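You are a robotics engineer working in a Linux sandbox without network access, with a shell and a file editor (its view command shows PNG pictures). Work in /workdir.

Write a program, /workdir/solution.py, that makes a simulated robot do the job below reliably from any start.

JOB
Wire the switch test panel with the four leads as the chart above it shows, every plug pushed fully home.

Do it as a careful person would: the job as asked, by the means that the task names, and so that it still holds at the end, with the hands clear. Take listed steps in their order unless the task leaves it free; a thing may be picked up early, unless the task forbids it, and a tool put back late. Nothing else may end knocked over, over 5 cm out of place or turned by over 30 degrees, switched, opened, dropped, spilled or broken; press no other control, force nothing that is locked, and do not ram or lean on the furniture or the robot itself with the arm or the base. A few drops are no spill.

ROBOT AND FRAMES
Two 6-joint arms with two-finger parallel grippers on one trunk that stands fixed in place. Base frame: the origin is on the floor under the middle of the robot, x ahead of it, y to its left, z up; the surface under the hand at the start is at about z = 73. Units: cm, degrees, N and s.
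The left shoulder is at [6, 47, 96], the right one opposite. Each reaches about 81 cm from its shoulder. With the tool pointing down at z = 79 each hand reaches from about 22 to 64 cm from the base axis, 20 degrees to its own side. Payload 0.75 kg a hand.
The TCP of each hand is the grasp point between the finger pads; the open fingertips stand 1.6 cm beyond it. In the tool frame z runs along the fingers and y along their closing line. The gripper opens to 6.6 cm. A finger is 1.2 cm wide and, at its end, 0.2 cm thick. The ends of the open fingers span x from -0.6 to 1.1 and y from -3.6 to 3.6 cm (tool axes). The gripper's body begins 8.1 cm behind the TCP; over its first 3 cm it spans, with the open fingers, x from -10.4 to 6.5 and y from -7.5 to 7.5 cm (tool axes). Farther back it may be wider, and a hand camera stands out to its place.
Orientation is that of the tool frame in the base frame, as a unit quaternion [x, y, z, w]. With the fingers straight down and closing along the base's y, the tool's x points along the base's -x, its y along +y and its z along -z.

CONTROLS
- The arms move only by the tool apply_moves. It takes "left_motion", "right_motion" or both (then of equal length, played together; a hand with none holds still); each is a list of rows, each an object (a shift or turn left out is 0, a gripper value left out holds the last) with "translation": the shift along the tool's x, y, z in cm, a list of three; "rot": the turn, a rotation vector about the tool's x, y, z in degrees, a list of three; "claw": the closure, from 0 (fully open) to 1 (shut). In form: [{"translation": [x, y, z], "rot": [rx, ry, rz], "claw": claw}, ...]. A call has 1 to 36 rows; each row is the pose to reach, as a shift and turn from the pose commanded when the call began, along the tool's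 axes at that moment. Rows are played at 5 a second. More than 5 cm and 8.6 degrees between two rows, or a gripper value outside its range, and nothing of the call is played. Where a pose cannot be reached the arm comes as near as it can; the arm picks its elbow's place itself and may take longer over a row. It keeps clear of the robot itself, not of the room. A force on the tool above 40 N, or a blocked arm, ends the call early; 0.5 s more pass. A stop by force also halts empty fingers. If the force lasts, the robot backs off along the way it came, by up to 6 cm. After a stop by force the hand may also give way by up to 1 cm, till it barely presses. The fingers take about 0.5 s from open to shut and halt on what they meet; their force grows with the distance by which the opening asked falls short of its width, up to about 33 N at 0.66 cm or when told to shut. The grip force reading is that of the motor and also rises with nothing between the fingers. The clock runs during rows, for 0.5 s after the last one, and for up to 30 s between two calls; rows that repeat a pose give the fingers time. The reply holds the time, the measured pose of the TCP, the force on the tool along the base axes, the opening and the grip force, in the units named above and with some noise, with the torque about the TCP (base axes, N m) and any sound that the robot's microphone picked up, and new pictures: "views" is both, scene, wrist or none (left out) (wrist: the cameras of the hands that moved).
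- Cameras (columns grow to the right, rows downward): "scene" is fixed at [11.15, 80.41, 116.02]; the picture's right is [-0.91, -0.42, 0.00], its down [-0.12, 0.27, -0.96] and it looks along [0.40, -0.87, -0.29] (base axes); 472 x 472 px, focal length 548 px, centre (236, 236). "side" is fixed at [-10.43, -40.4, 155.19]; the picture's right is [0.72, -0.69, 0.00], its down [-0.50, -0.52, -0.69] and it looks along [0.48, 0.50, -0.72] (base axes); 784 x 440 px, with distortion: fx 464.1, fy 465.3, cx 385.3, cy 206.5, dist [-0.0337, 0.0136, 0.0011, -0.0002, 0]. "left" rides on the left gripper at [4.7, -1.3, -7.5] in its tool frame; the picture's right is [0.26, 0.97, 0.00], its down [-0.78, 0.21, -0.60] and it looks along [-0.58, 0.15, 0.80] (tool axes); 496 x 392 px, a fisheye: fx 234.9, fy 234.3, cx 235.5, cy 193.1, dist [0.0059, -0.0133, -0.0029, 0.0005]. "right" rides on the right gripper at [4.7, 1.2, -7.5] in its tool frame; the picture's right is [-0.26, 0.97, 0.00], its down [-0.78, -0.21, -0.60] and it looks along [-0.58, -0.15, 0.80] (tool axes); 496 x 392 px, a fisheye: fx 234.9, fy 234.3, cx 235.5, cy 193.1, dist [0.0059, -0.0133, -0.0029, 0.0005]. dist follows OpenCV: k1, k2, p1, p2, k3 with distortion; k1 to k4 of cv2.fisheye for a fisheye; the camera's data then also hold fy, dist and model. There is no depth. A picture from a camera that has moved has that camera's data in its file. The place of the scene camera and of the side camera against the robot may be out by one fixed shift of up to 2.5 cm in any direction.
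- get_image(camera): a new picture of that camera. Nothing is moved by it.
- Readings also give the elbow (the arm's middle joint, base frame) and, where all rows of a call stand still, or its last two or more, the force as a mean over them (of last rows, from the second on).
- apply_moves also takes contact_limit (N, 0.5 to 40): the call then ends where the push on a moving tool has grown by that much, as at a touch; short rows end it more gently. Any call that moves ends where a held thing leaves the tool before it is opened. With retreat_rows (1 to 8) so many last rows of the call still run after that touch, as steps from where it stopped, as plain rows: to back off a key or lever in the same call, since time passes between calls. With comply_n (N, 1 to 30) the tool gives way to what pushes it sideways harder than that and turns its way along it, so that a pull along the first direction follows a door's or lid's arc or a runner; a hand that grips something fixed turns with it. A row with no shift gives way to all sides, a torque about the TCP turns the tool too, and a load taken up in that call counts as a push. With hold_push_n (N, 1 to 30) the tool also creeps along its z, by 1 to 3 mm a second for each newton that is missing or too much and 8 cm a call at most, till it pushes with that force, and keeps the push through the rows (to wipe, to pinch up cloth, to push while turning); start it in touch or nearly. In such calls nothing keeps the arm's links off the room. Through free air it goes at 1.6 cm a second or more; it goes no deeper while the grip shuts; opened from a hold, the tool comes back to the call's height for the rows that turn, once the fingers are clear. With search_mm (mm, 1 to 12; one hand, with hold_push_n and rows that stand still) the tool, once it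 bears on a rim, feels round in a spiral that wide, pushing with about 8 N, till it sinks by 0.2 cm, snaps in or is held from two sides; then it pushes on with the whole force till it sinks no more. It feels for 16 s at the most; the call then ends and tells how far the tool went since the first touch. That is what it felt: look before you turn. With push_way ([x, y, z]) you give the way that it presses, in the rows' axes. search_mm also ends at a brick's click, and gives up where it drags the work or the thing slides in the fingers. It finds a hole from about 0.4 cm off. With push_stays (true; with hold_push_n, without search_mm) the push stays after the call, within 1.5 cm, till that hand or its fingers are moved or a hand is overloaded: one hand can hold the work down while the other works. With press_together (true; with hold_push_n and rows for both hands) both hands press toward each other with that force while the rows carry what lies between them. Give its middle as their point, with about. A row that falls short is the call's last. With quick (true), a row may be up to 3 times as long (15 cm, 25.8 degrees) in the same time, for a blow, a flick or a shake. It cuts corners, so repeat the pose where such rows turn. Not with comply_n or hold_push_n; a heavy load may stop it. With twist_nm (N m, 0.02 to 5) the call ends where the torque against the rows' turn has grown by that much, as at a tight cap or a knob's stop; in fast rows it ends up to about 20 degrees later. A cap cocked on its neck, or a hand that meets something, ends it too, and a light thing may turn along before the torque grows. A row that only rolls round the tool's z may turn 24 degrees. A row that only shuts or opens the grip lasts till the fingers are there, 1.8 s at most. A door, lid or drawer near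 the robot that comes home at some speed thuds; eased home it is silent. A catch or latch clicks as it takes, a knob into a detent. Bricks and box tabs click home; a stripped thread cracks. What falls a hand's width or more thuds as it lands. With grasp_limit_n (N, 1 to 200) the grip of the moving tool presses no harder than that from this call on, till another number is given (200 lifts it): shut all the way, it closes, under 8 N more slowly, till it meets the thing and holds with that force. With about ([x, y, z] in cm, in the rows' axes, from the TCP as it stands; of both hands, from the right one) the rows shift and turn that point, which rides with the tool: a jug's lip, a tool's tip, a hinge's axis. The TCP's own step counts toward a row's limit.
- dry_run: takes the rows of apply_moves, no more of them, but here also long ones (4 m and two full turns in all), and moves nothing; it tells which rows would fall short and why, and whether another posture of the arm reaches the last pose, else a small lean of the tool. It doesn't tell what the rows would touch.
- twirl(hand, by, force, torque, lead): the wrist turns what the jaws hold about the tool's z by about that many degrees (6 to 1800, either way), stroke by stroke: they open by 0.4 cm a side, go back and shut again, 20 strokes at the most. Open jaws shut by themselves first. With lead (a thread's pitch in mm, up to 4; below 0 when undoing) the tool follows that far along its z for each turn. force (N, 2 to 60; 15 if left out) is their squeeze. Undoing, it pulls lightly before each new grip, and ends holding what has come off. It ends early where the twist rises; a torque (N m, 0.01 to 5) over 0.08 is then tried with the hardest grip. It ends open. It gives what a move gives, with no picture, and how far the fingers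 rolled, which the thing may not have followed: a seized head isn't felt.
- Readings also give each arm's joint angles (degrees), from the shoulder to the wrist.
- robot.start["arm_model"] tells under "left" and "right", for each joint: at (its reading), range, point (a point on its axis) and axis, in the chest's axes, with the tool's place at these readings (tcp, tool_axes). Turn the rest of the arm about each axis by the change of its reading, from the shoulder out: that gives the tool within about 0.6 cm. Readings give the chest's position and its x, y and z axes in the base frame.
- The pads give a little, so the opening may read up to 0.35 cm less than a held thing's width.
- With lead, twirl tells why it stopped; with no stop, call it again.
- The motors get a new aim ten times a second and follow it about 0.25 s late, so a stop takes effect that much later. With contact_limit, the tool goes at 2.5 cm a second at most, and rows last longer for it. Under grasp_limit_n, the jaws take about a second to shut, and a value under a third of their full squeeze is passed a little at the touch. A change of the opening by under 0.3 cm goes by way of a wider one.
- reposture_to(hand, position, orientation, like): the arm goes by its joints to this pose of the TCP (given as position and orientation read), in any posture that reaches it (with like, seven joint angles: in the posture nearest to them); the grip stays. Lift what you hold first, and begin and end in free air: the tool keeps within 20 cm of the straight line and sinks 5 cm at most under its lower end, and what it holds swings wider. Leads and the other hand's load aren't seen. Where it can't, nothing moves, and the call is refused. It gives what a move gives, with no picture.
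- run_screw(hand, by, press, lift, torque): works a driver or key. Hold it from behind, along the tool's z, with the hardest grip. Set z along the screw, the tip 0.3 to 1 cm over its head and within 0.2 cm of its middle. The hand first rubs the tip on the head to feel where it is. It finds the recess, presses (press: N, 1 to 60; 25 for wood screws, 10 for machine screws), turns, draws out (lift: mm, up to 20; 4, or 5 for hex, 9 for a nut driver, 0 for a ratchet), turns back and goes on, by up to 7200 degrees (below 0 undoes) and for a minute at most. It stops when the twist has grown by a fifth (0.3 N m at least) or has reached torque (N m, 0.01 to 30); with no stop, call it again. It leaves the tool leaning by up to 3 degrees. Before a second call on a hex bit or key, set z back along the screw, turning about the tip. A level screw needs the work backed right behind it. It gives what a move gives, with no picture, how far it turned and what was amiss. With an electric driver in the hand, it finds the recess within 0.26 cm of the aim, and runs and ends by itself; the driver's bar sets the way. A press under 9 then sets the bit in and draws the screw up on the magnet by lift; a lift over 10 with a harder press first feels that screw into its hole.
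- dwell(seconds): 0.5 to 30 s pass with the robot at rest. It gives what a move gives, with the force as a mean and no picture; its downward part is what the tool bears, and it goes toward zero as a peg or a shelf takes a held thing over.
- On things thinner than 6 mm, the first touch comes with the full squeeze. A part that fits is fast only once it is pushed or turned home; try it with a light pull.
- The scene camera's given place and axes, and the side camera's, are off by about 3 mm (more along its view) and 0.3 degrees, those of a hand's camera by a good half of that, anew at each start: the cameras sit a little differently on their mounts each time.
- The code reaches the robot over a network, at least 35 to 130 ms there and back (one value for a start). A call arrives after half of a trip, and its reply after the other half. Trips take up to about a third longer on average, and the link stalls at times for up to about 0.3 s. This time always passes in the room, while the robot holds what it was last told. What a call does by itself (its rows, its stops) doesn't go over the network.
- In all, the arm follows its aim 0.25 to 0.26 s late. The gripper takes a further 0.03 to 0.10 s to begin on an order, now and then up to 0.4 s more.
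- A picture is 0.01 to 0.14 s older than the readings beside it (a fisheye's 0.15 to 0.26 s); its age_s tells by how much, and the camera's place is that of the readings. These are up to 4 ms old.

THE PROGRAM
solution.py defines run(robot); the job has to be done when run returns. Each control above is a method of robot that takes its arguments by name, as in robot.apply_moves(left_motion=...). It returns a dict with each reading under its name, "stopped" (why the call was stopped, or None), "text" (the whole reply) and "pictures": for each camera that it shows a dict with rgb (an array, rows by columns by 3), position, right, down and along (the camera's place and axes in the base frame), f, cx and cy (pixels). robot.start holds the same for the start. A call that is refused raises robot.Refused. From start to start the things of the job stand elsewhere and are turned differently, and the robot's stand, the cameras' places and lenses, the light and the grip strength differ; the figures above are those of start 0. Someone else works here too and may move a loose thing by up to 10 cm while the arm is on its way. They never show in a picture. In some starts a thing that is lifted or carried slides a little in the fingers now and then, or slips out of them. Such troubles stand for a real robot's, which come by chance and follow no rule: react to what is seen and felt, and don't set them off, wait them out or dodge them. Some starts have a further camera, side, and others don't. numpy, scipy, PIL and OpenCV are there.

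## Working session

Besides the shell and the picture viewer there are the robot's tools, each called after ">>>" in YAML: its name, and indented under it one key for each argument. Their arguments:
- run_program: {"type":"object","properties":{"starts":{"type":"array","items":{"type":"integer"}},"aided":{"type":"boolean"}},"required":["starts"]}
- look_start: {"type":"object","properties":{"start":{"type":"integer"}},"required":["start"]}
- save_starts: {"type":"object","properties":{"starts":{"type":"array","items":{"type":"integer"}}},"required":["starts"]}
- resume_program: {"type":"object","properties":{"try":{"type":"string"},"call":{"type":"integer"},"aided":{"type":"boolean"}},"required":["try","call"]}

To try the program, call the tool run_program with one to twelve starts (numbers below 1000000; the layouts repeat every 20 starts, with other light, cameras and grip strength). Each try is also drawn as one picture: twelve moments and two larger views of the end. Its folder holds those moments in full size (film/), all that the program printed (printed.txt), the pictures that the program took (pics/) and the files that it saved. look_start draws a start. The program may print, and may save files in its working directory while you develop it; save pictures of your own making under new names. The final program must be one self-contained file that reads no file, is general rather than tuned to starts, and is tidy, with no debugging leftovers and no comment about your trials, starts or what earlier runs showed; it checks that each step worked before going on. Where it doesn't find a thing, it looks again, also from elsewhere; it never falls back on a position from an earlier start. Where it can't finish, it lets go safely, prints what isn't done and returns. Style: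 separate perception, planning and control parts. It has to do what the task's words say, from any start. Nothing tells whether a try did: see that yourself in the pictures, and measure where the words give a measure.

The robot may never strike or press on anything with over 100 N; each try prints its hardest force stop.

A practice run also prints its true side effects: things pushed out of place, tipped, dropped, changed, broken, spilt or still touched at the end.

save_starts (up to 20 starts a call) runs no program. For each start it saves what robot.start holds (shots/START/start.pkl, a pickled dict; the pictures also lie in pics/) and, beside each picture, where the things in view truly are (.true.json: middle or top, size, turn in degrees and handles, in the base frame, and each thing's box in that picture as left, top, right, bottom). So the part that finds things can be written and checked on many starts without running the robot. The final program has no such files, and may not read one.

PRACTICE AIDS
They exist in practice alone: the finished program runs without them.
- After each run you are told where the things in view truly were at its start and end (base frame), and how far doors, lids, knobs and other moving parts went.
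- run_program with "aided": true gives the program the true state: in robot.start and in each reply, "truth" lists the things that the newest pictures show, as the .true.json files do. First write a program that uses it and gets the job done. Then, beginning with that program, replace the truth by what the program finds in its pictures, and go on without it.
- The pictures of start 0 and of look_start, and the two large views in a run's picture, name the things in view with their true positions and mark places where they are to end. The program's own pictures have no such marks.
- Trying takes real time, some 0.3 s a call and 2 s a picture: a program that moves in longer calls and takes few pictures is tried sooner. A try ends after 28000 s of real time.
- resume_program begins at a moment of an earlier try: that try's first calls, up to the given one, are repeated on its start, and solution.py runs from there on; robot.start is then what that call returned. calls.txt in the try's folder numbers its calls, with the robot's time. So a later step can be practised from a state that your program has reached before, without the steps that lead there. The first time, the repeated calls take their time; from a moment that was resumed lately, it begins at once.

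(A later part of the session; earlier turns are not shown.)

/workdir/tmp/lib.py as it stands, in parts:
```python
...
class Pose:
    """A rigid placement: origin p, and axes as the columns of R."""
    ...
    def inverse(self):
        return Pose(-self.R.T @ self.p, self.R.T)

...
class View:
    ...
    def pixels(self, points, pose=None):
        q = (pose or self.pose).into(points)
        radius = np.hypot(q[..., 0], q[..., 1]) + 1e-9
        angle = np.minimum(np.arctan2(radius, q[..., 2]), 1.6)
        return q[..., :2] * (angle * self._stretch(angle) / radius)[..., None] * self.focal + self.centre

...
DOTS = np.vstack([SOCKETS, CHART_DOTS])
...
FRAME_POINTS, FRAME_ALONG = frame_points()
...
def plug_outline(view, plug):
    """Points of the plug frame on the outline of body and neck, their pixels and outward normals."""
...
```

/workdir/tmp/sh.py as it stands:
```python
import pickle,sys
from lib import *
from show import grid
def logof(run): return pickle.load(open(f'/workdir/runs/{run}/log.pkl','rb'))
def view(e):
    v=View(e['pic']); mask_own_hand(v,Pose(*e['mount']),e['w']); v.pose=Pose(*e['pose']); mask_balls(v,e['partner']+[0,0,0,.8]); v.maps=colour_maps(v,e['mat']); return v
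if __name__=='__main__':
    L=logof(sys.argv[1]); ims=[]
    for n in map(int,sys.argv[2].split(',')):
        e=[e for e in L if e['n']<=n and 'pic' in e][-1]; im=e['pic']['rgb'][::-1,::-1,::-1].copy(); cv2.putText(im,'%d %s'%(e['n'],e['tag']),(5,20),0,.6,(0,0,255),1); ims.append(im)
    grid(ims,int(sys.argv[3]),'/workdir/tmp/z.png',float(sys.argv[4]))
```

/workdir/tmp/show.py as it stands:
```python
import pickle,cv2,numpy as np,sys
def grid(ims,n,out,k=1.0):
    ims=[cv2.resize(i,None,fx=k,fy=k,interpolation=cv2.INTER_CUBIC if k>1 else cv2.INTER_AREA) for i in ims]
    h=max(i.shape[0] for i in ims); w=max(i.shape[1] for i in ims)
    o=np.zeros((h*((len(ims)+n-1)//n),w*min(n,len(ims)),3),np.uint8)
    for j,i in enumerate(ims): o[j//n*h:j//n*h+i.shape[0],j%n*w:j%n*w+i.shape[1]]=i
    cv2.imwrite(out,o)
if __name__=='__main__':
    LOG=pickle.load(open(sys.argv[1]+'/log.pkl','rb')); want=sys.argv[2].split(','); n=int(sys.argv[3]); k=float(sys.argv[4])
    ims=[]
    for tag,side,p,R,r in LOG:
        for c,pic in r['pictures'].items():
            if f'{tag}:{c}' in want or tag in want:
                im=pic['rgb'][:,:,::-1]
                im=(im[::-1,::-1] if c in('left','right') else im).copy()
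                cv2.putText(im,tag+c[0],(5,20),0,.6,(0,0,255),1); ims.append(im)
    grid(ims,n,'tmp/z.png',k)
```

```bash
cd /workdir && awk -F'[][]' '$2>=428 && $2<=468' runs/013_start30/notes.txt | cut -c1-200 | grep -v "lined\|pushed"; echo; awk -F'[][]' '$2>=163 && $2<=202' runs/013_start30/notes.txt | cut -c1-200| grep -v "lined\|pushed"; echo;  awk -F'[][]' '$2>=300 && $2<=340' runs/013_start32/notes.txt | cut -c1-200; echo;  awk -F'[][]' '$2>=38 && $2<=84' runs/013_start33/notes.txt | cut -c1-200
```

```text
[428] SCENE t=1578 sim=707 4 views [0, 1, 2, 3, 5, 6]  yellow:(-16.0,20.8,0.7,88|0.94) black:(-11.0,6.1,0.5,56|0.71)
[428] MOVE t=1581 yellow [-16.04  20.83] 88 left tilt 40  open 3.2 FOULED -> 4
[429]    plug [-16.22  20.89   0.9 ] 89.2 0.79 1.0
[430]    plug [-16.18  20.86   0.95] 89.6 0.81 1.0
[431]    plug [-16.1   20.87   0.96] 91.3 0.23 0.65
[433]    inhand [ 0.1  -0.05  1.53] tip [-16.    21.82   6.54] true-mid [ 0.   -0.33 -0.31] (78, 89)
[433]   took 1.22 [-0.03 -0.14  0.01]
[434]    inhand [-0.03  0.07 -0.8 ] tip [-3.38 -4.47  7.15] true-mid [-0.03 -0.02 -0.64] (31, 93)
[435]    inhand [-0.08  0.08 -0.23] tip [-1.49 -4.37  4.79] true-mid [-0.02 -0.03 -0.64] (-2, 90)
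[438]    inhand [-0.07  0.1  -1.11] tip [-0.66 -4.59  5.03] true-mid [ 0.16 -0.03 -0.73] (0, 90)
[439]    inhand [-0.08  0.11 -0.8 ] tip [-0.45 -4.48  5.  ] true-mid [ 0.05  0.07 -0.72] (0, 90)
[448]   PUSH False roll 0.0 q [ 54.  44.  85. 128. -39. -87.]
[450]    inhand [-0.05  0.1  -0.85] tip [-1.11 -4.35  5.14] true-mid [ 0.01 -0.04 -0.74] (17, 91)
[452]    inhand [-0.06  0.11 -0.92] tip [-0.73 -4.45  4.96] true-mid [ 0.03  0.06 -0.77] (15, 91)
[453]    inhand [-0.06  0.11 -0.76] tip [-0.48 -4.49  4.97] true-mid [ 0.08 -0.   -0.69] (14, 91)
[462]   PUSH False roll 0.0 q [ 54.  44.  85. 127. -39. -86.]
[464]    inhand [-0.06  0.13 -1.22] tip [-1.23 -4.48  4.78] true-mid [ 0.03 -0.02 -0.75] (55, 92)
[466]    inhand [-0.06  0.14 -1.18] tip [-0.78 -4.55  4.75] true-mid [ 0.08 -0.05 -0.72] (61, 92)
[467]    inhand [-0.07  0.15 -1.48] tip [-0.53 -4.59  4.87] true-mid [ 0.03 -0.01 -0.72] (62, 92)
[468]    inhand [-0.07  0.15 -1.84] tip [-0.47 -4.5   4.79] true-mid [ 0.07 -0.   -0.73] (64, 92)

[163] SCENE t=730 sim=364 4 views [0, 1, 3]  yellow:(-17.6,28.0,0.8,-59|0.94) (-8.9,29.5,0.6,-50|0.87) blue:(-9.8,-20.7,0.6,-69|0.93) black:(-10.8,7.6,0.5,36|0.89) (-12.5,-10.5,0.6,-36|0.80)
[163] MOVE t=731 blue [ -9.84 -20.69] -69 left tilt 46  open 3.2  -> 5
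[164]    plug [ -9.9  -20.71   0.64] -69.8 0.9 1.0
[165]    plug [ -9.9  -20.78   0.6 ] -69.2 0.69 0.97
[166]    plug [ -9.86 -20.8    0.58] -68.5 0.61 0.79
[168]    inhand [ 0.09 -0.03  1.79] tip [ -9.3  -21.51   5.89] true-mid [-0.11  0.29  0.11] (-69, 89)
[168]   took 1.18 [ 0.05 -0.07 -0.01]
[169]    inhand [ 0.15 -0.02  0.48] tip [-3.17 -9.85  6.66] true-mid [-0.33 -0.07  0.06] (0, 92)
[170]    inhand [ 0.11 -0.    0.33] tip [-1.66 -9.73  4.75] true-mid [-0.24 -0.06  0.01] (1, 91)
[174]    inhand [ 0.11  0.08 -1.22] tip [ -0.39 -10.15   5.15] true-mid [-0.31 -0.03  0.08] (1, 91)
[175]    inhand [ 0.11  0.13 -2.3 ] tip [ -0.25 -10.26   5.33] true-mid [-0.35  0.06 -0.12] (0, 91)
[176]    inhand [ 0.08  0.03 -0.1 ] tip [-0.62 -9.81  4.45] true-mid [-0.39  0.01  0.14] (0, 89)
[177]    inhand [ 0.14  0.01 -0.1 ] tip [-0.47 -9.73  5.41] true-mid [-0.33 -0.16 -0.35] (0, 91)
[178]    inhand [ 0.13  0.02 -0.09] tip [-0.35 -9.95  5.14] true-mid [-0.35  0.05 -0.27] (0, 91)
[189]   PUSH False roll 0.0 q [ 59.  52.  71. 124. -47. -82.]
[191]    inhand [ 0.1   0.06 -1.27] tip [-1.54 -9.63  4.58] true-mid [-0.26 -0.04  0.1 ] (1, 92)
[194]    inhand [ 0.03  0.12 -1.65] tip [ -0.67 -10.04   5.74] true-mid [-0.13  0.04 -0.53] (1, 91)
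[195]    inhand [-0.01  0.14 -1.6 ] tip [-0.46 -9.99  4.66] true-mid [-0.14 -0.01 -0.26] (1, 91)
[196]    poor fix in 0 38 3
[196]    inhand [ 0.03  0.09 -1.05] tip [-0.44 -9.81  4.38] true-mid [-0.26  0.02 -0.24] (1, 91)
[197]    inhand [ 0.06  0.08 -0.93] tip [-0.39 -9.77  4.9 ] true-mid [-0.22 -0.21 -0.14] (1, 91)
[198]    inhand [ 0.08  0.1  -1.57] tip [ -0.27 -10.25   5.58] true-mid [-0.23 -0.13 -0.53] (1, 92)
[199]    poor fix in 0 36 2
[199]    inhand [ 0.1   0.11 -2.15] tip [ -0.37 -10.1    4.86] true-mid [-0.33 -0.1  -0.3 ] (1, 92)
[200]    inhand [ 0.06  0.09 -1.39] tip [ -0.57 -10.03   4.85] true-mid [-0.23 -0.06 -0.26] (1, 91)

[300] SCENE t=1221 sim=589 4 views [0, 1, 2, 5, 6, 7]  yellow:(-15.1,14.2,0.5,118|0.92) blue:(-3.7,-7.7,0.7,-21|0.83)
[300] MOVE t=1223 blue [-3.75 -7.75] -21 left tilt 46  open 3.2  -> 3
[301]    plug [-3.67 -7.7   0.67] -19.1 0.85 0.94
[302]    plug [-3.62 -7.67  0.74] -17.9 0.83 0.94
[303]    plug [-3.57 -7.58  0.82] -17.7 0.42 0.68
[306]    inhand [ 0.12 -0.04  4.38] tip [-2.94 -8.07  3.91] true-mid [ 0.29 -0.12 -0.15] (-19, 89)
[306]   took 1.19 [-0.13  0.18 -0.05]
[307]    inhand [0.25 0.02 3.47] tip [-2.85  4.46  6.78] true-mid [ 0.25 -0.02 -0.15] (0, 94)
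[308]    inhand [0.08 0.1  2.65] tip [-1.42  4.47  5.06] true-mid [ 0.42 -0.09 -0.22] (-1, 93)
[311]    inhand [0.3  0.1  1.32] tip [-0.34  4.52  5.  ] true-mid [ 0.24  0.11 -0.21] (0, 93)
[311]    lined -1.23/-.07/-.03 -1.12/-.19/.11 -.69/-.07/.06 -.51/.11/-.14
[318]    pushed -.27/.04/-.06 -.22/.03/-.10 -.22/-.04/-.11 -.21/-.08/-.12 -.19/-.10/-.12 -.17/-.11/-.15 -.17/-.10/-.16
[318]   PUSH False roll 0.0 q [ 57.  46.  88. -70.  43. 115.]
[320]    inhand [0.09 0.12 1.83] tip [-1.54  4.47  4.7 ] true-mid [ 0.34  0.01 -0.24] (0, 91)
[324]    inhand [0.29 0.16 0.21] tip [-0.24  4.38  5.12] true-mid [ 0.24  0.05 -0.18] (0, 91)
[325]    inhand [ 0.78 -0.12  1.18] tip [0.15 4.79 4.5 ] true-mid [-0.35 -0.    0.16] (0, 91)
[326]    inhand [0.06 0.03 3.63] tip [-0.83  4.82  4.99] true-mid [ 0.13 -0.02 -0.14] (0, 91)
[327]    inhand [0.09 0.   4.13] tip [-0.79  4.46  5.38] true-mid [ 0.29  0.05 -0.62] (1, 94)
[328]    inhand [ 0.32 -0.01  3.22] tip [-0.17  4.73  5.13] true-mid [-0.03  0.04 -0.62] (0, 94)
[329]    poor fix in 1 26 4
[329]    inhand [0.04 0.15 1.77] tip [-0.62  4.42  5.06] true-mid [ 0.32 -0.04 -0.48] (0, 94)
[329]    lined -1.40/-.11/-.22 -1.32/-.37/.17 -1.03/.08/-.16 -.66/-.14/.02 -.36/-.04/.04 -.41/.26/-.05 -.40/.23/-.25 -.67/.08/-.06 -.48/.12/.13 -.23/-.02/.10
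[337]    pushed -.45/.05/-.06 -.30/.00/-.07 -.30/-.08/-.11 -.28/-.15/-.15 -.28/-.17/-.18 -.27/-.17/-.19 -.27/-.12/-.27 -.26/-.11/-.28
[337]   PUSH False roll 0.0 q [ 57.  46.  88. -71.  42. 115.]
[339]    inhand [0.06 0.15 1.74] tip [-1.17  4.55  4.91] true-mid [ 0.07 -0.12 -0.72] (0, 92)

[38] SCENE t=225 sim=111 4 views []  red:(-15.6,-6.4,0.6,-3|0.92) (-15.3,0.2,0.6,-3|0.89) yellow:(-14.1,17.3,0.6,-40|0.92) (-9.7,22.5,0.7,-39|0.81) blue:(-6.8,-27.9,0.5,-26|0.87) (-3.6,-11.6,0.7,14|0.
[38] MOVE t=226 black [-21.92 -11.94] -82 right tilt 40  open 3.2  -> 6
[39]    plug [-21.85 -11.95   0.94] -82.1 0.81 0.93
[40]    plug [-21.87 -11.93   0.93] -81.5 0.77 0.89
[41]    plug [-21.92 -11.96   0.86] -82.0 0.75 0.91
[43]    inhand [0.05 0.07 0.08] tip [-24.23 -15.04   4.1 ] true-mid [-0.14  0.18  0.15] (-81, 89)
[43]   took 1.21 [-0.02 -0.24 -0.81]
[44]    inhand [-0.03  0.07  0.24] tip [ -3.51 -15.27   6.93] true-mid [-0.19 -0.01  0.05] (-1, 90)
[45]    inhand [-0.02  0.09 -1.39] tip [ -1.45 -15.56   4.87] true-mid [-0.15 -0.04  0.08] (-1, 89)
[48]    inhand [-0.02  0.1  -0.35] tip [ -0.59 -15.51   5.01] true-mid [-0.11  0.    0.09] (-1, 89)
[48]    lined -1.46/-.02/-.16 -1.20/-.00/-.02 -.88/.04/.04 -.49/-.06/.05
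[66]    pushed -.51/.12/-.06 -.26/-.08/.07 -.11/.04/-.01 .08/.02/-.09 .23/.09/-.03 .31/.06/-.10 .37/.08/-.07 .45/.07/-.07 .50/.08/-.07 .52/.05/-.06 .66/.01/-.05 .85/.02/.06 .87/.03/.07 .88/.04/.07 .92
[66]   PUSH False roll 0.0 q [ 44.  42.  86. 129. -32. -89.]
[68]    inhand [-0.04 -0.02  2.78] tip [ -1.19 -15.45   4.79] true-mid [-0.22  0.07  0.05] (1, 86)
[70]    inhand [-0.01 -0.03  3.22] tip [ -0.84 -15.49   4.82] true-mid [-0.06 -0.01  0.14] (0, 88)
[71]    inhand [0.02 0.04 1.58] tip [ -0.45 -15.41   5.07] true-mid [-0.15  0.01  0.07] (0, 88)
[72]    inhand [-0.01  0.11  0.5 ] tip [ -0.37 -15.45   5.2 ] true-mid [-0.23  0.04 -0.01] (0, 88)
[73]    inhand [0.   0.08 0.82] tip [ -0.26 -15.4    5.07] true-mid [-0.24 -0.01 -0.02] (0, 88)
[73]    lined -1.30/.11/-.05 -.84/-.01/.15 -.70/-.03/-.13 -.59/.09/-.04 -.38/.06/.10 -.29/.11/-.01
[83]    pushed -.06/-.09/-.04 .10/-.04/.03 .25/.03/-.04 .25/.11/-.12 .25/.13/-.13 .26/.13/-.14 .28/.15/-.14 .28/.15/-.15 .31/.19/-.20 .31/.18/-.23
[83]   PUSH False roll 0.0 q [ 45.  42.  89. 122. -31. -82.]
```

```bash
cd /workdir/tmp && cat d3.py; python3 sh.py 013_start30 431,433,439,176,177,196 3 1.0
```

```text
from sh import *
L=logof(sys.argv[1]); ims=[]
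for n in map(int,sys.argv[2].split(',')):
    e=L[n-1]; v=view(e); g=Pose(*e['pose'])@Pose(*e['mount']).inverse()@Pose(*e['hold']); c=e['colour']
    f=fit_plug(v,v.maps[c],g,HELD_SPREAD)
    cx,cy=v.pixels(f.pose.out([-2,0,0])).astype(int); k=3; r=55
    im=v.rgb[:,:,::-1].copy(); im[v.clear<1]=im[v.clear<1]*0.6+np.array([0,40,0])
    im=cv2.resize(im[cy-r-15:cy+r+15,cx-r:cx+r],None,fx=k,fy=k,interpolation=cv2.INTER_CUBIC)
    for p in plug_outline(v,f.pose)[1]:
        q=((p-[cx-r,cy-r-15]+.5)*k).astype(int); cv2.circle(im,tuple(map(int,q)),1,(255,255,255),-1)
    im=im[::-1,::-1].copy(); cv2.putText(im,str(n),(3,15),0,.5,(0,0,255),1); ims.append(im)
grid(ims,4,'z.png',1)
```

View /workdir/tmp/z.png

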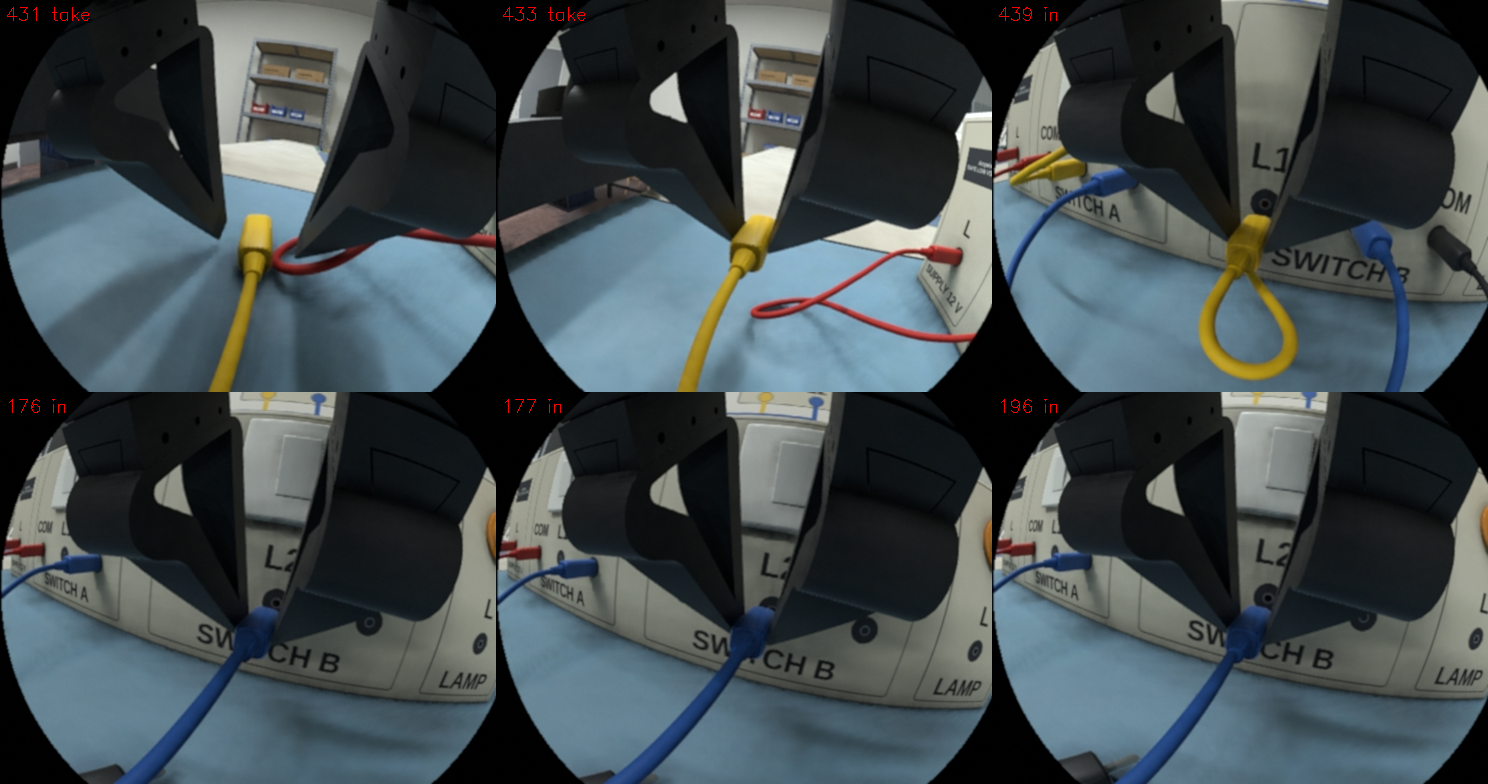

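```bash
cd /workdir/tmp && cat > ov.py <<'EOF'
from sh import *
L=logof(sys.argv[1]); ims=[]
for n in map(int,sys.argv[2].split(',')):
    e=L[n-1]; v=view(e); k=2
    im=v.rgb[:,:,::-1].copy(); im[v.clear<1]=im[v.clear<1]*0.7+np.array([0,25,0])
    im=cv2.resize(im,None,fx=k,fy=k,interpolation=cv2.INTER_CUBIC)
    def dot(p,c,r=1): cv2.circle(im,tuple(map(int,(p+.5)*k)),r,c,-1)
    for p in v.pixels(FRAME_POINTS): dot(p,(0,0,255),2)
    a=np.radians(np.arange(0,360,20))
    for d in DOTS:
        for p in v.pixels(d+np.c_[0*a,.8*np.cos(a),.8*np.sin(a)]): dot(p,(0,255,255))
    if e['hold'] is not None:
        g=Pose(*e['pose'])@Pose(*e['mount']).inverse()@Pose(*e['hold'])
        for p in plug_outline(v,g)[1]: dot(p,(255,255,255))
    im=im[::-1,::-1].copy(); cv2.putText(im,str(n)+' %d %d %.0f'%e['fix'],(3,25),0,.8,(0,0,255),2); ims.append(im)
grid(ims,2,'z.png',float(sys.argv[3]) if len(sys.argv)>3 else 1)
EOF
python3 ov.py 013_start30 434,439,176,177 0.9
```

```text
(no output)
```

View /workdir/tmp/z.png

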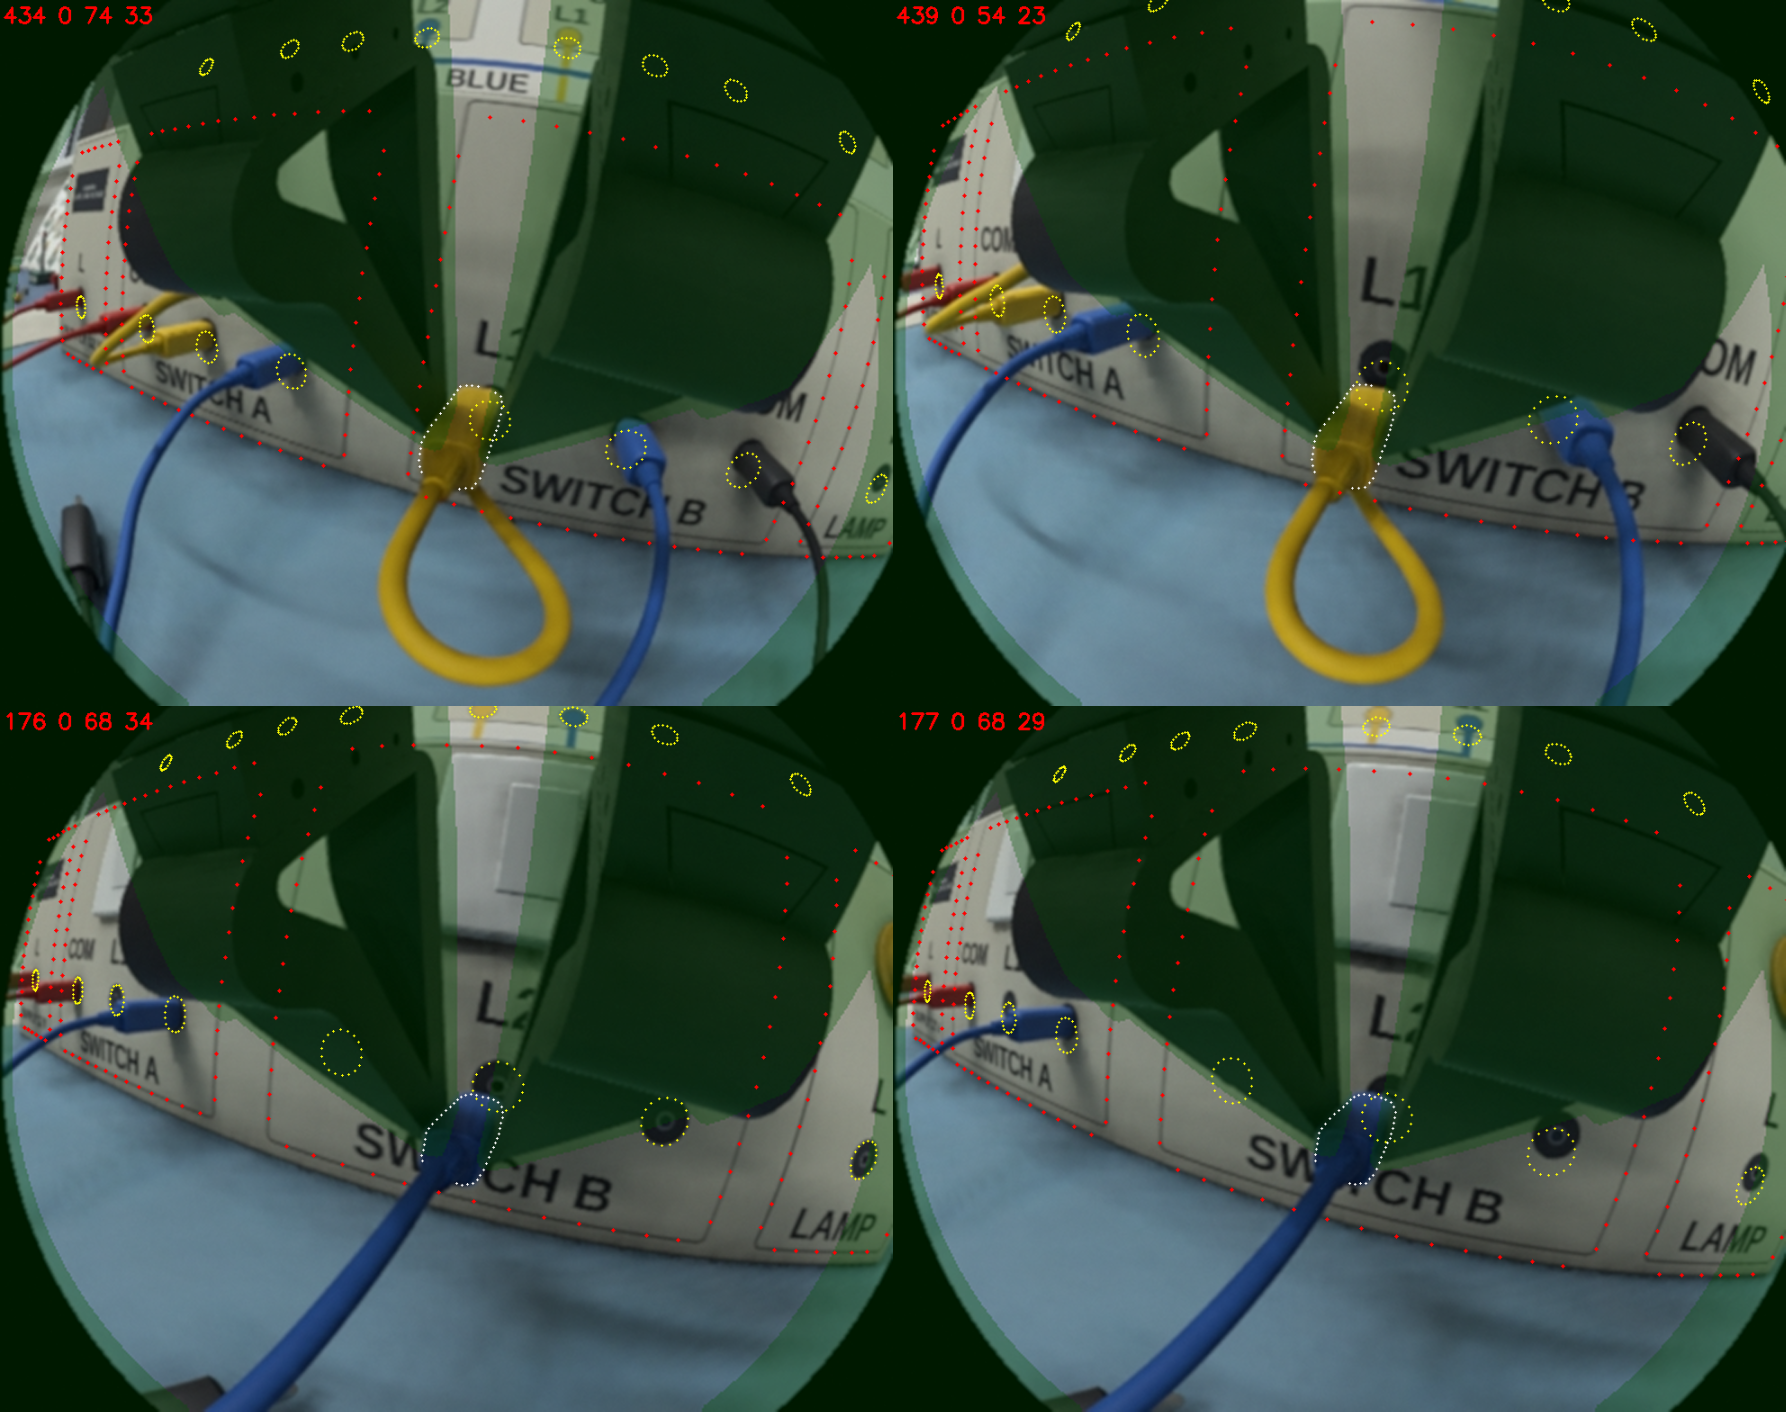

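```bash
cd /workdir && awk -F'[][]' '$2>=60 && $2<=260' runs/013_start33/notes.txt | grep "pushed\|PUSH" | cut -c1-520; awk -F'[][]' '$2>=316 && $2<=348' runs/013_start33/notes.txt | cut -c1-260;  awk -F'[][]' '$2>=494 && $2<=527' runs/013_start33/notes.txt | cut -c1-420; cd tmp; python3 ov.py 013_start32 311,327,339,308 0.9
```

```text
[66]    pushed -.51/.12/-.06 -.26/-.08/.07 -.11/.04/-.01 .08/.02/-.09 .23/.09/-.03 .31/.06/-.10 .37/.08/-.07 .45/.07/-.07 .50/.08/-.07 .52/.05/-.06 .66/.01/-.05 .85/.02/.06 .87/.03/.07 .88/.04/.07 .92/.06/.09 .94/.04/.06 .98/.04/.08 1.02/.05/.10
[66]   PUSH False roll 0.0 q [ 44.  42.  86. 129. -32. -89.]
[83]    pushed -.06/-.09/-.04 .10/-.04/.03 .25/.03/-.04 .25/.11/-.12 .25/.13/-.13 .26/.13/-.14 .28/.15/-.14 .28/.15/-.15 .31/.19/-.20 .31/.18/-.23
[83]   PUSH False roll 0.0 q [ 45.  42.  89. 122. -31. -82.]
[99]    pushed -.46/.04/.02 -.30/-.00/-.03 -.12/-.05/-.01 .02/.03/.02 .12/.02/-.11 .11/.02/-.13 .12/.03/-.13 .13/.04/-.15 .13/.05/-.14 .13/.05/-.16 .14/.06/-.15
[99]   PUSH False roll 0.0 q [ 45.  42.  88. 124. -32. -83.]
[122]    pushed -.35/.15/-.02 -.20/-.03/-.01 -.02/.01/.06 .09/.03/.00 .16/.01/-.04 .23/.06/-.09 .27/.07/-.11 .27/.08/-.14 .46/.06/-.05 .49/.07/-.04 .53/.09/-.06 .57/.09/-.05 .77/.08/.05 .85/.07/.11 .87/.07/.10 .92/.08/.13 .94/.07/.17 .97/.10/.21
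[122]   PUSH False roll 0.0 q [ 44.  42.  87. 126. -32. -86.]
[145]    pushed -.37/.08/.12 -.24/-.05/.00 -.05/-.05/-.05 .12/.02/-.02 .22/.08/-.06 .23/.09/-.08 .24/.10/-.09 .25/.12/-.13 .25/.12/-.13 .27/.15/-.16 .28/.17/-.16
[145]   PUSH False roll 0.0 q [ 46.  42.  89. 120. -32. -79.]
[176]    pushed -.43/-.06/-.11 -.26/-.23/-.15 -.08/.03/.08 .10/.07/-.06 .15/.05/-.05 .28/.00/.02 .30/.02/.04 .44/.18/.05 .48/.19/.04 .63/.20/.06 .65/.20/.05 .71/.22/.05 .81/.22/.07 1.01/.18/.12 1.04/.20/.13 1.05/.19/.17 1.05/.21/.16 1.05/.22/.15
[176]   PUSH False roll 0.0 q [ 44.  42.  87. 126. -32. -87.]
[192]    pushed -.21/-.09/.04 .01/-.00/.03 .16/.04/-.00 .28/-.03/-.00 .28/.07/-.15 .29/.08/-.19 .30/.09/-.20 .29/.05/-.24 .30/.06/-.24 .31/.03/-.26
[192]   PUSH False roll 0.0 q [ 45.  43.  89. 121. -32. -80.]
[214]    pushed -.37/.10/-.03 -.15/-.16/-.04 .01/.02/.03 .25/-.06/-.03 .44/.04/-.00 .59/.07/.02 .73/.05/-.03 .81/.08/-.05 .91/.08/-.04 .98/.06/-.04 .99/.07/-.04 1.00/.09/-.05 1.04/.09/-.08 1.05/.10/-.08 1.06/.12/-.09 1.10/.11/-.06 1.13/.12/-.06
[214]   PUSH False roll 0.0 q [ 45.  42.  87. 124. -33. -84.]
[256]    pushed -.38/.03/.01 -.27/.02/-.05 -.14/.01/.04 .10/-.04/.07 .17/.02/-.11 .27/.06/.02 .35/.05/.01 .40/.06/.01 .56/.10/.04 .71/.07/.01 .88/.06/.01 .93/.06/.00 .98/.05/.02 1.03/.08/.00 1.05/.09/.00 1.24/.06/.02 1.42/.06/.03 1.46/.05/.01
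[256]   PUSH True roll -15.0 q [ 45.  51.  68. -39.  56.  70.]
[316] SCENE t=1097 sim=482 4 views [6, 7]  red:(-15.7,-5.8,0.6,-27|0.90) (-17.4,9.9,0.5,16|0.89) yellow:(-14.1,17.3,0.6,-40|0.92) (-9.7,22.5,0.7,-39|0.83) blue:(-6.8,-27.9,0.6,-28|0.88) (-3.6,-11.6,0.7,15|0.84)
[316] MOVE t=1097 yellow [-14.09  17.27] -40 left tilt 40  open 3.2  -> 4
[317]    plug [-14.03  17.14   0.68] -39.3 0.96 0.99
[318]    plug [-13.99  17.13   0.66] -39.0 0.93 1.0
[319]    plug [-14.    17.12   0.63] -38.8 0.87 1.0
[321]    inhand [0.02 0.06 0.74] tip [-13.21  16.55   5.97] true-mid [-0.22  0.09 -0.12] (-40, 89)
[321]   took 1.2 [-0.   -0.18  0.09]
[322]    inhand [-0.03  0.04  0.65] tip [-3.2  -3.42  6.2 ] true-mid [-0.1  -0.1  -0.01] (-1, 90)
[323]    inhand [-0.07  0.1   0.24] tip [-1.26 -4.49  5.16] true-mid [-0.04 -0.02 -0.03] (-1, 91)
[325]    inhand [-0.1   0.13 -0.18] tip [-0.75 -4.52  5.02] true-mid [ 0.05 -0.08 -0.07] (-1, 91)
[326]    inhand [-0.08  0.15 -0.83] tip [-0.44 -4.59  5.12] true-mid [ 0.04 -0.01 -0.14] (-1, 91)
[327]    inhand [-0.11  0.16 -0.76] tip [-0.33 -4.57  4.99] true-mid [-0.07 -0.01 -0.14] (-1, 90)
[327]    lined -1.21/.01/.07 -.93/.06/-.01 -.66/-.06/.02 -.46/-.07/.03 -.38/-.06/-.06
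[344]    ! ['heard: snap']
[345]    ! ['stopped in row 1 (left hand): the force on the tool passed its limit at 40 N (the readings are from after the stop); the commanded pose is now the measured one']
[345] SETBACK the left arm was stopped: stopped in row 1 (left hand): the force on the tool passed its limit at 40 N (the readings are from after the stop); the commanded pose is now the measured one
[346]    ! ['stopped in row 4 (left hand): the force on the tool passed its limit at 40 N (the readings are from after the stop); the commanded pose is now the measured one']
[347]    ! ['stopped in row 4 (left hand): the force on the tool passed its limit at 40 N (the readings are from after the stop); the commanded pose is now the measured one']
[348]   withdraw the left arm was stopped: stopped in row 1 (left hand): the force on the tool passed its limit at 40 N (the readings are from after the stop); the commanded pose is now the measured one
[494] SCENE t=1769 sim=846 12 views [1, 2, 6, 7]  red:(-9.9,9.9,0.7,-103|0.77) blue:(-6.9,-27.9,0.7,-28|0.93) (-3.6,-11.6,0.7,15|0.84)
[494] MOVE t=1771 blue [ -6.95 -27.85] -28 right tilt 40  open 3.2  -> 5
[495]    plug [ -6.9  -27.84   0.69] -27.5 0.94 0.98
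[496]    plug [ -6.85 -27.88   0.63] -27.7 0.77 1.0
[497]    plug [ -6.66 -27.58   0.6 ] -29.0 0.68 0.95
[499]    inhand [ 0.07 -0.1   2.03] tip [ -5.86 -28.24   5.95] true-mid [-0.26  0.05  0.03] (-28, 90)
[499]   took 1.18 [ 0.05 -0.14  0.06]
[500]    inhand [ 0.07 -0.08  1.86] tip [ -3.41 -10.18   6.89] true-mid [-0.19 -0.03 -0.  ] (0, 92)
[501]    inhand [ 0.07 -0.06  1.65] tip [ -1.5  -10.19   4.82] true-mid [-0.2  -0.   -0.01] (0, 92)
[504]    inhand [ 0.09 -0.04  1.32] tip [-0.53 -9.93  5.01] true-mid [-0.07 -0.06  0.01] (0, 92)
[504]    lined -1.48/-.21/-.17 -1.08/.02/.05 -.74/.04/.01 -.46/.03/-.03
[524]    pushed -.38/.09/.01 -.15/-.08/-.04 .03/.06/.02 .19/.09/.03 .25/.03/-.06 .29/.07/-.08 .32/.06/-.07 .35/.06/-.07 .41/.09/-.08 .56/.08/-.05 .68/.08/-.04 .92/.07/.12 .95/.06/.14 .97/.07/.14 1.02/.06/.17 1.05/.07/.18 1.11/.08/.19 1.19/.08/.21 1.27/.09/.21 1.30/.09/.22
[524]   PUSH False roll 0.0 q [ 49.  49.  75. -53.  40.  93.]
[526]    ! ['stopped in row 3 (right hand): the force on the tool passed its limit at 40 N (the readings are from after the stop); the commanded pose is now the measured one']
[526] SETBACK the right arm was stopped: stopped in row 3 (right hand): the force on the tool passed its limit at 40 N (the readings are from after the stop); the commanded pose is now the measured one
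```

View /workdir/tmp/z.png

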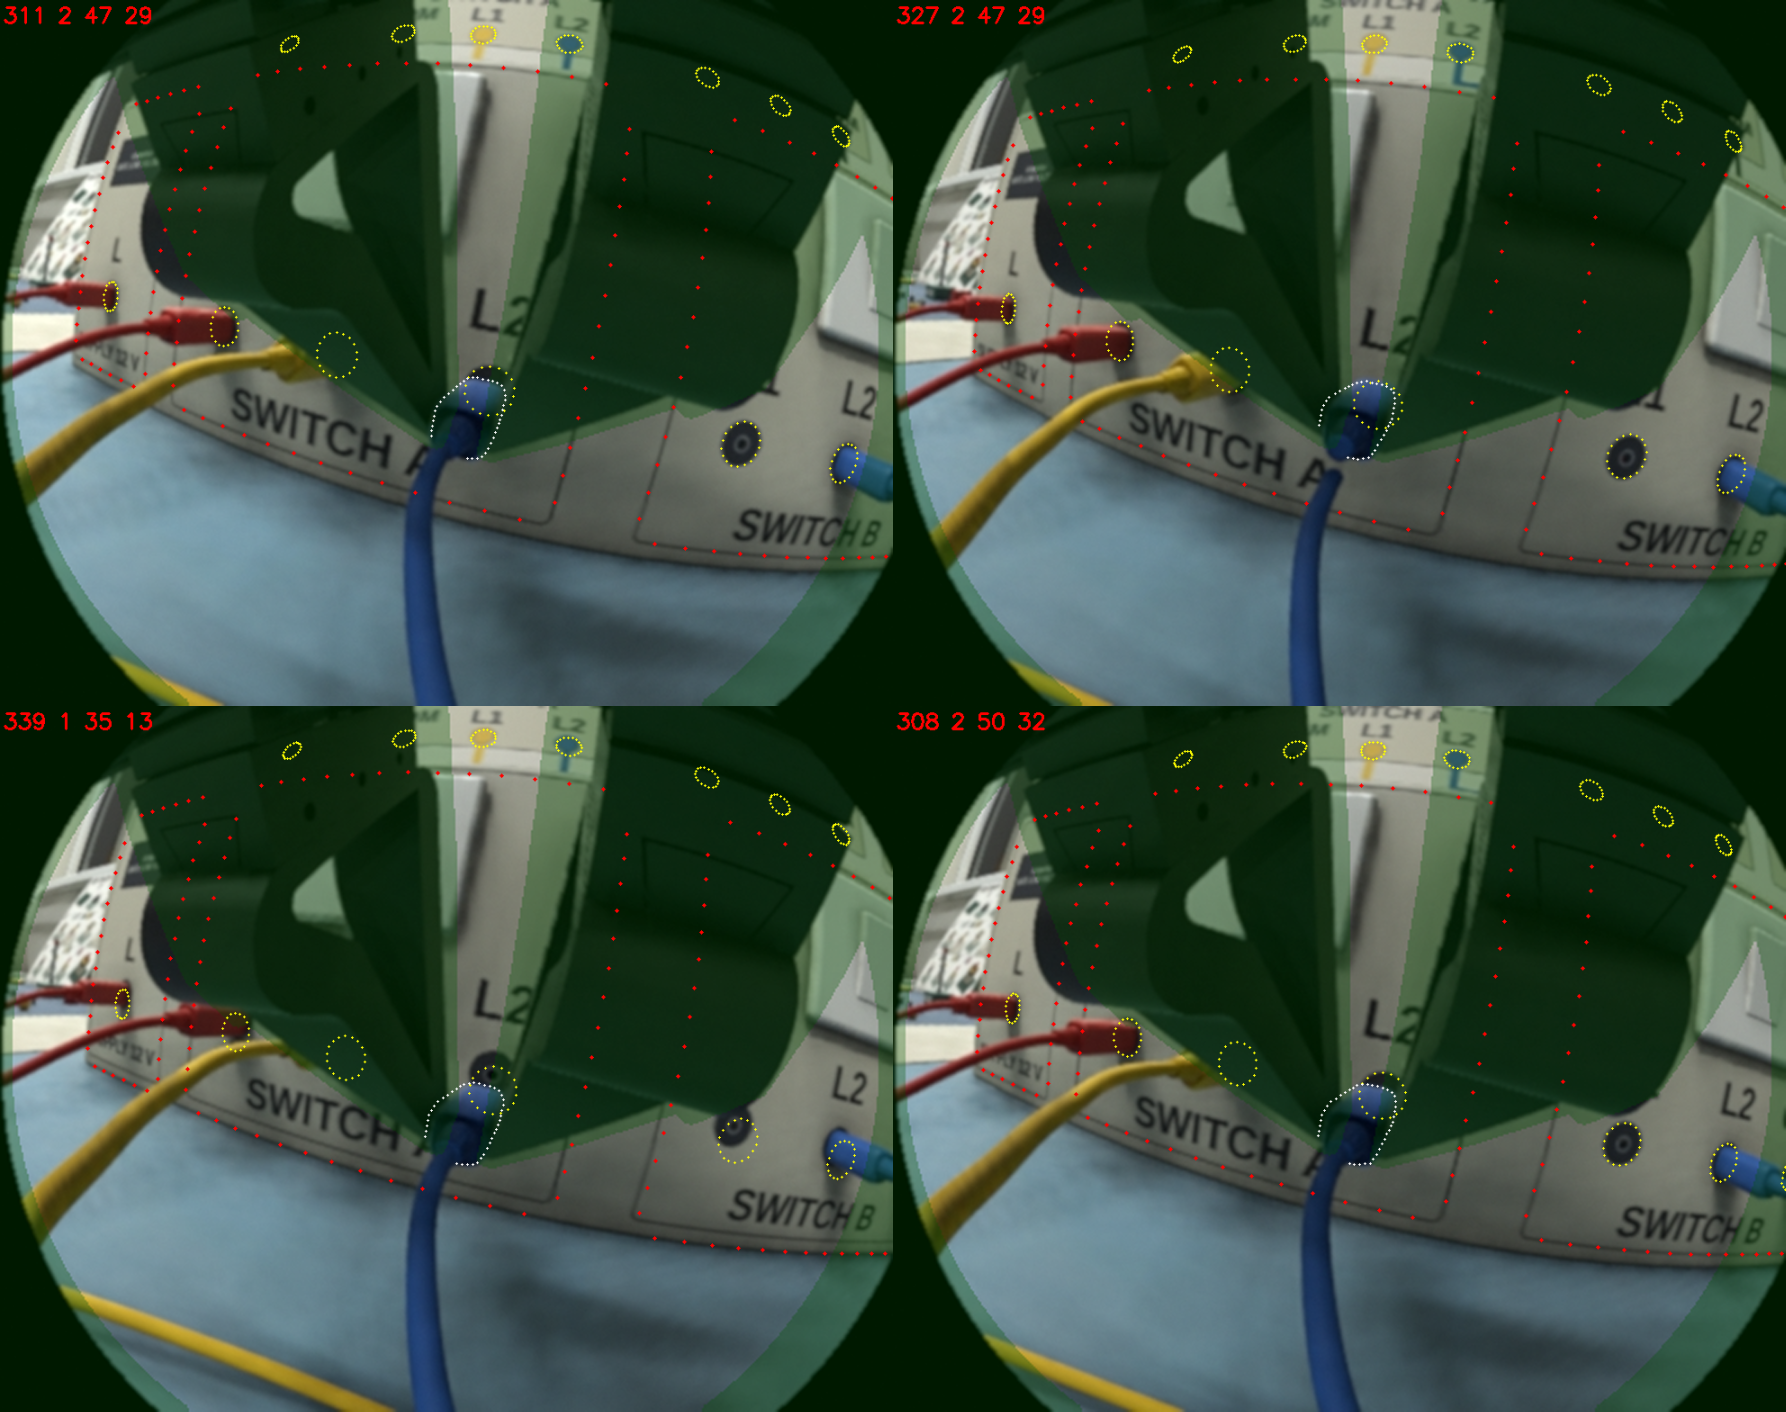

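```bash
cd /workdir/tmp && python3 - <<'EOF'
from sh import *
np.set_printoptions(precision=2,suppress=True,linewidth=200)
L=logof('013_start33')
def show(a,b,col):
    for e in L[a-1:b]:
        t=[t for t in e['truth'] or [] if t['name']==col+' plug']
        print(e['n'],np.round(e['F']).astype(int),round(e['w'],2),end=' | ')
    print('\n')
show(48,68,'black'); show(197,215,'black'); show(238,258,'black'); show(327,348,'yellow'); show(504,527,'blue')
L=logof('013_start30')
show(54,73,'red'); show(138,155,'blue')
EOF
```

```text
48 [-10  -8   4] 1.21 | 49 [ -8 -10   2] 1.21 | 50 [-7 -7  4] 1.21 | 51 [-9 -8  4] 1.21 | 52 [-10  -9   4] 1.21 | 53 [ -9 -10   4] 1.21 | 54 [-11 -10   4] 1.21 | 55 [-12 -10   3] 1.21 | 56 [-8 -4  2] 1.21 | 57 [-14  -6   2] 1.21 | 58 [-12  -4   1] 1.21 | 59 [-12  -3  -1] 1.21 | 60 [-13   0   1] 1.21 | 61 [-19  -6   2] 1.21 | 62 [-23  -7   2] 1.21 | 63 [-26 -10   1] 1.21 | 64 [-26  -6   0] 1.21 | 65 [-25  -3   1] 1.21 | 66 [-30  -7   1] 1.21 | 67 [-3 -2 -1] 1.21 | 68 [10 10 -7] 1.21 | 

197 [ -9 -10   4] 1.21 | 198 [-8 -9  4] 1.21 | 199 [-6 -6  4] 1.21 | 200 [-10  -9   3] 1.21 | 201 [-10  -9   4] 1.21 | 202 [-11 -10   5] 1.21 | 203 [-13 -10   6] 1.21 | 204 [-15 -13   7] 1.21 | 205 [-14  -7   5] 1.21 | 206 [-16  -9   4] 1.21 | 207 [-18 -10   6] 1.21 | 208 [-23 -12   4] 1.21 | 209 [-20  -6   5] 1.21 | 210 [-22  -6   4] 1.21 | 211 [-25  -8   4] 1.21 | 212 [-29 -10   4] 1.21 | 213 [-28  -6   5] 1.21 | 214 [-32  -8   3] 1.21 | 215 [-1 -1 -3] 1.21 | 

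238 [-11 -12   3] 1.19 | 239 [-11 -11   3] 1.19 | 240 [-12 -13   3] 1.19 | 241 [-12 -12   2] 1.19 | 242 [-11 -12   2] 1.19 | 243 [-13 -12   4] 1.19 | 244 [-12 -12   4] 1.19 | 245 [-12 -12   2] 1.19 | 246 [-14 -12   3] 1.19 | 247 [-16 -12   3] 1.19 | 248 [-13  -8   2] 1.19 | 249 [-19 -12   3] 1.19 | 250 [-16  -6   3] 1.19 | 251 [-19  -9   2] 1.19 | 252 [-14  -2   2] 1.19 | 253 [-20  -6   1] 1.19 | 254 [-17  -2   0] 1.19 | 255 [-26 -12   0] 1.19 | 256 [-28 -13   1] 1.19 | 257 [-3 -4 -2] 1.19 | 258 [ 7  8 -1] 2.63 | 

327 [-10  14   4] 1.2 | 328 [-8 12  3] 1.2 | 329 [-13  18   4] 1.2 | 330 [-14  18   6] 1.2 | 331 [-14  19   6] 1.2 | 332 [-15  17   6] 1.2 | 333 [-14  17   4] 1.2 | 334 [-15  19   5] 1.2 | 335 [-16  22   7] 1.2 | 336 [-21  23   7] 1.2 | 337 [-16  10   6] 1.19 | 338 [-21  18   6] 1.19 | 339 [-16   5   5] 1.19 | 340 [-18   6   5] 1.19 | 341 [-25  15   5] 1.19 | 342 [-26  13   6] 1.19 | 343 [-25  10   4] 1.19 | 344 [-31  20   5] 1.19 | 345 [ 1 -2  1] 1.19 | 346 [-16  20   4] 1.19 | 347 [ 17 -20  -7] 1.2 | 348 [  8 -12  -5] 2.58 | 

504 [-10 -11   4] 1.19 | 505 [-10 -12   4] 1.19 | 506 [-10 -11   4] 1.19 | 507 [-10 -11   4] 1.19 | 508 [-11 -11   5] 1.19 | 509 [-12 -11   3] 1.19 | 510 [-9 -7  2] 1.19 | 511 [-8 -8  2] 1.19 | 512 [-12  -9   2] 1.19 | 513 [-12  -7   1] 1.19 | 514 [-7  1  1] 1.19 | 515 [-11  -2  -1] 1.19 | 516 [-17 -10   0] 1.19 | 517 [-16  -6   2] 1.19 | 518 [-20  -9   1] 1.19 | 519 [-22  -7   0] 1.19 | 520 [-24  -8   1] 1.19 | 521 [-27 -12   1] 1.19 | 522 [-27 -10   0] 1.19 | 523 [-27  -7   1] 1.19 | 524 [-29  -8   0] 1.19 | 525 [ 2  1 -2] 1.19 | 526 [-21 -15   6] 1.19 | 527 [ 9 12 -7] 1.18 | 

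54 [-2  1 -8] 1.17 | 55 [-7  6  5] 1.17 | 56 [-10   6   5] 1.17 | 57 [-8  5  6] 1.17 | 58 [-9  6  4] 1.17 | 59 [-9  6  4] 1.17 | 60 [-11   6   6] 1.17 | 61 [-12   6   7] 1.17 | 62 [-12   6   7] 1.17 | 63 [-13   6   9] 1.17 | 64 [-15   7   8] 1.17 | 65 [-17   7   9] 1.17 | 66 [-17   6   9] 1.17 | 67 [-19   8   8] 1.17 | 68 [-23   7   9] 1.17 | 69 [-15   4   6] 1.17 | 70 [-21   6   8] 1.17 | 71 [-27   9  10] 1.17 | 72 [-7  4  1] 1.17 | 73 [-2  0  1] 2.55 | 

138 [-9  9  5] 1.18 | 139 [-8  8  5] 1.18 | 140 [-9  8  4] 1.18 | 141 [-9  8  4] 1.18 | 142 [-9  9  5] 1.18 | 143 [-9  9  4] 1.19 | 144 [-11   9   5] 1.18 | 145 [-13  11   5] 1.18 | 146 [-13  10   5] 1.18 | 147 [-12  10   5] 1.18 | 148 [-17  10   8] 1.18 | 149 [-20  12   6] 1.18 | 150 [-17   7   4] 1.18 | 151 [-20   8   3] 1.18 | 152 [-24  10   4] 1.18 | 153 [-19   8   3] 1.18 | 154 [-25  14   6] 1.18 | 155 [-2  1 -1] 1.18 | 
```

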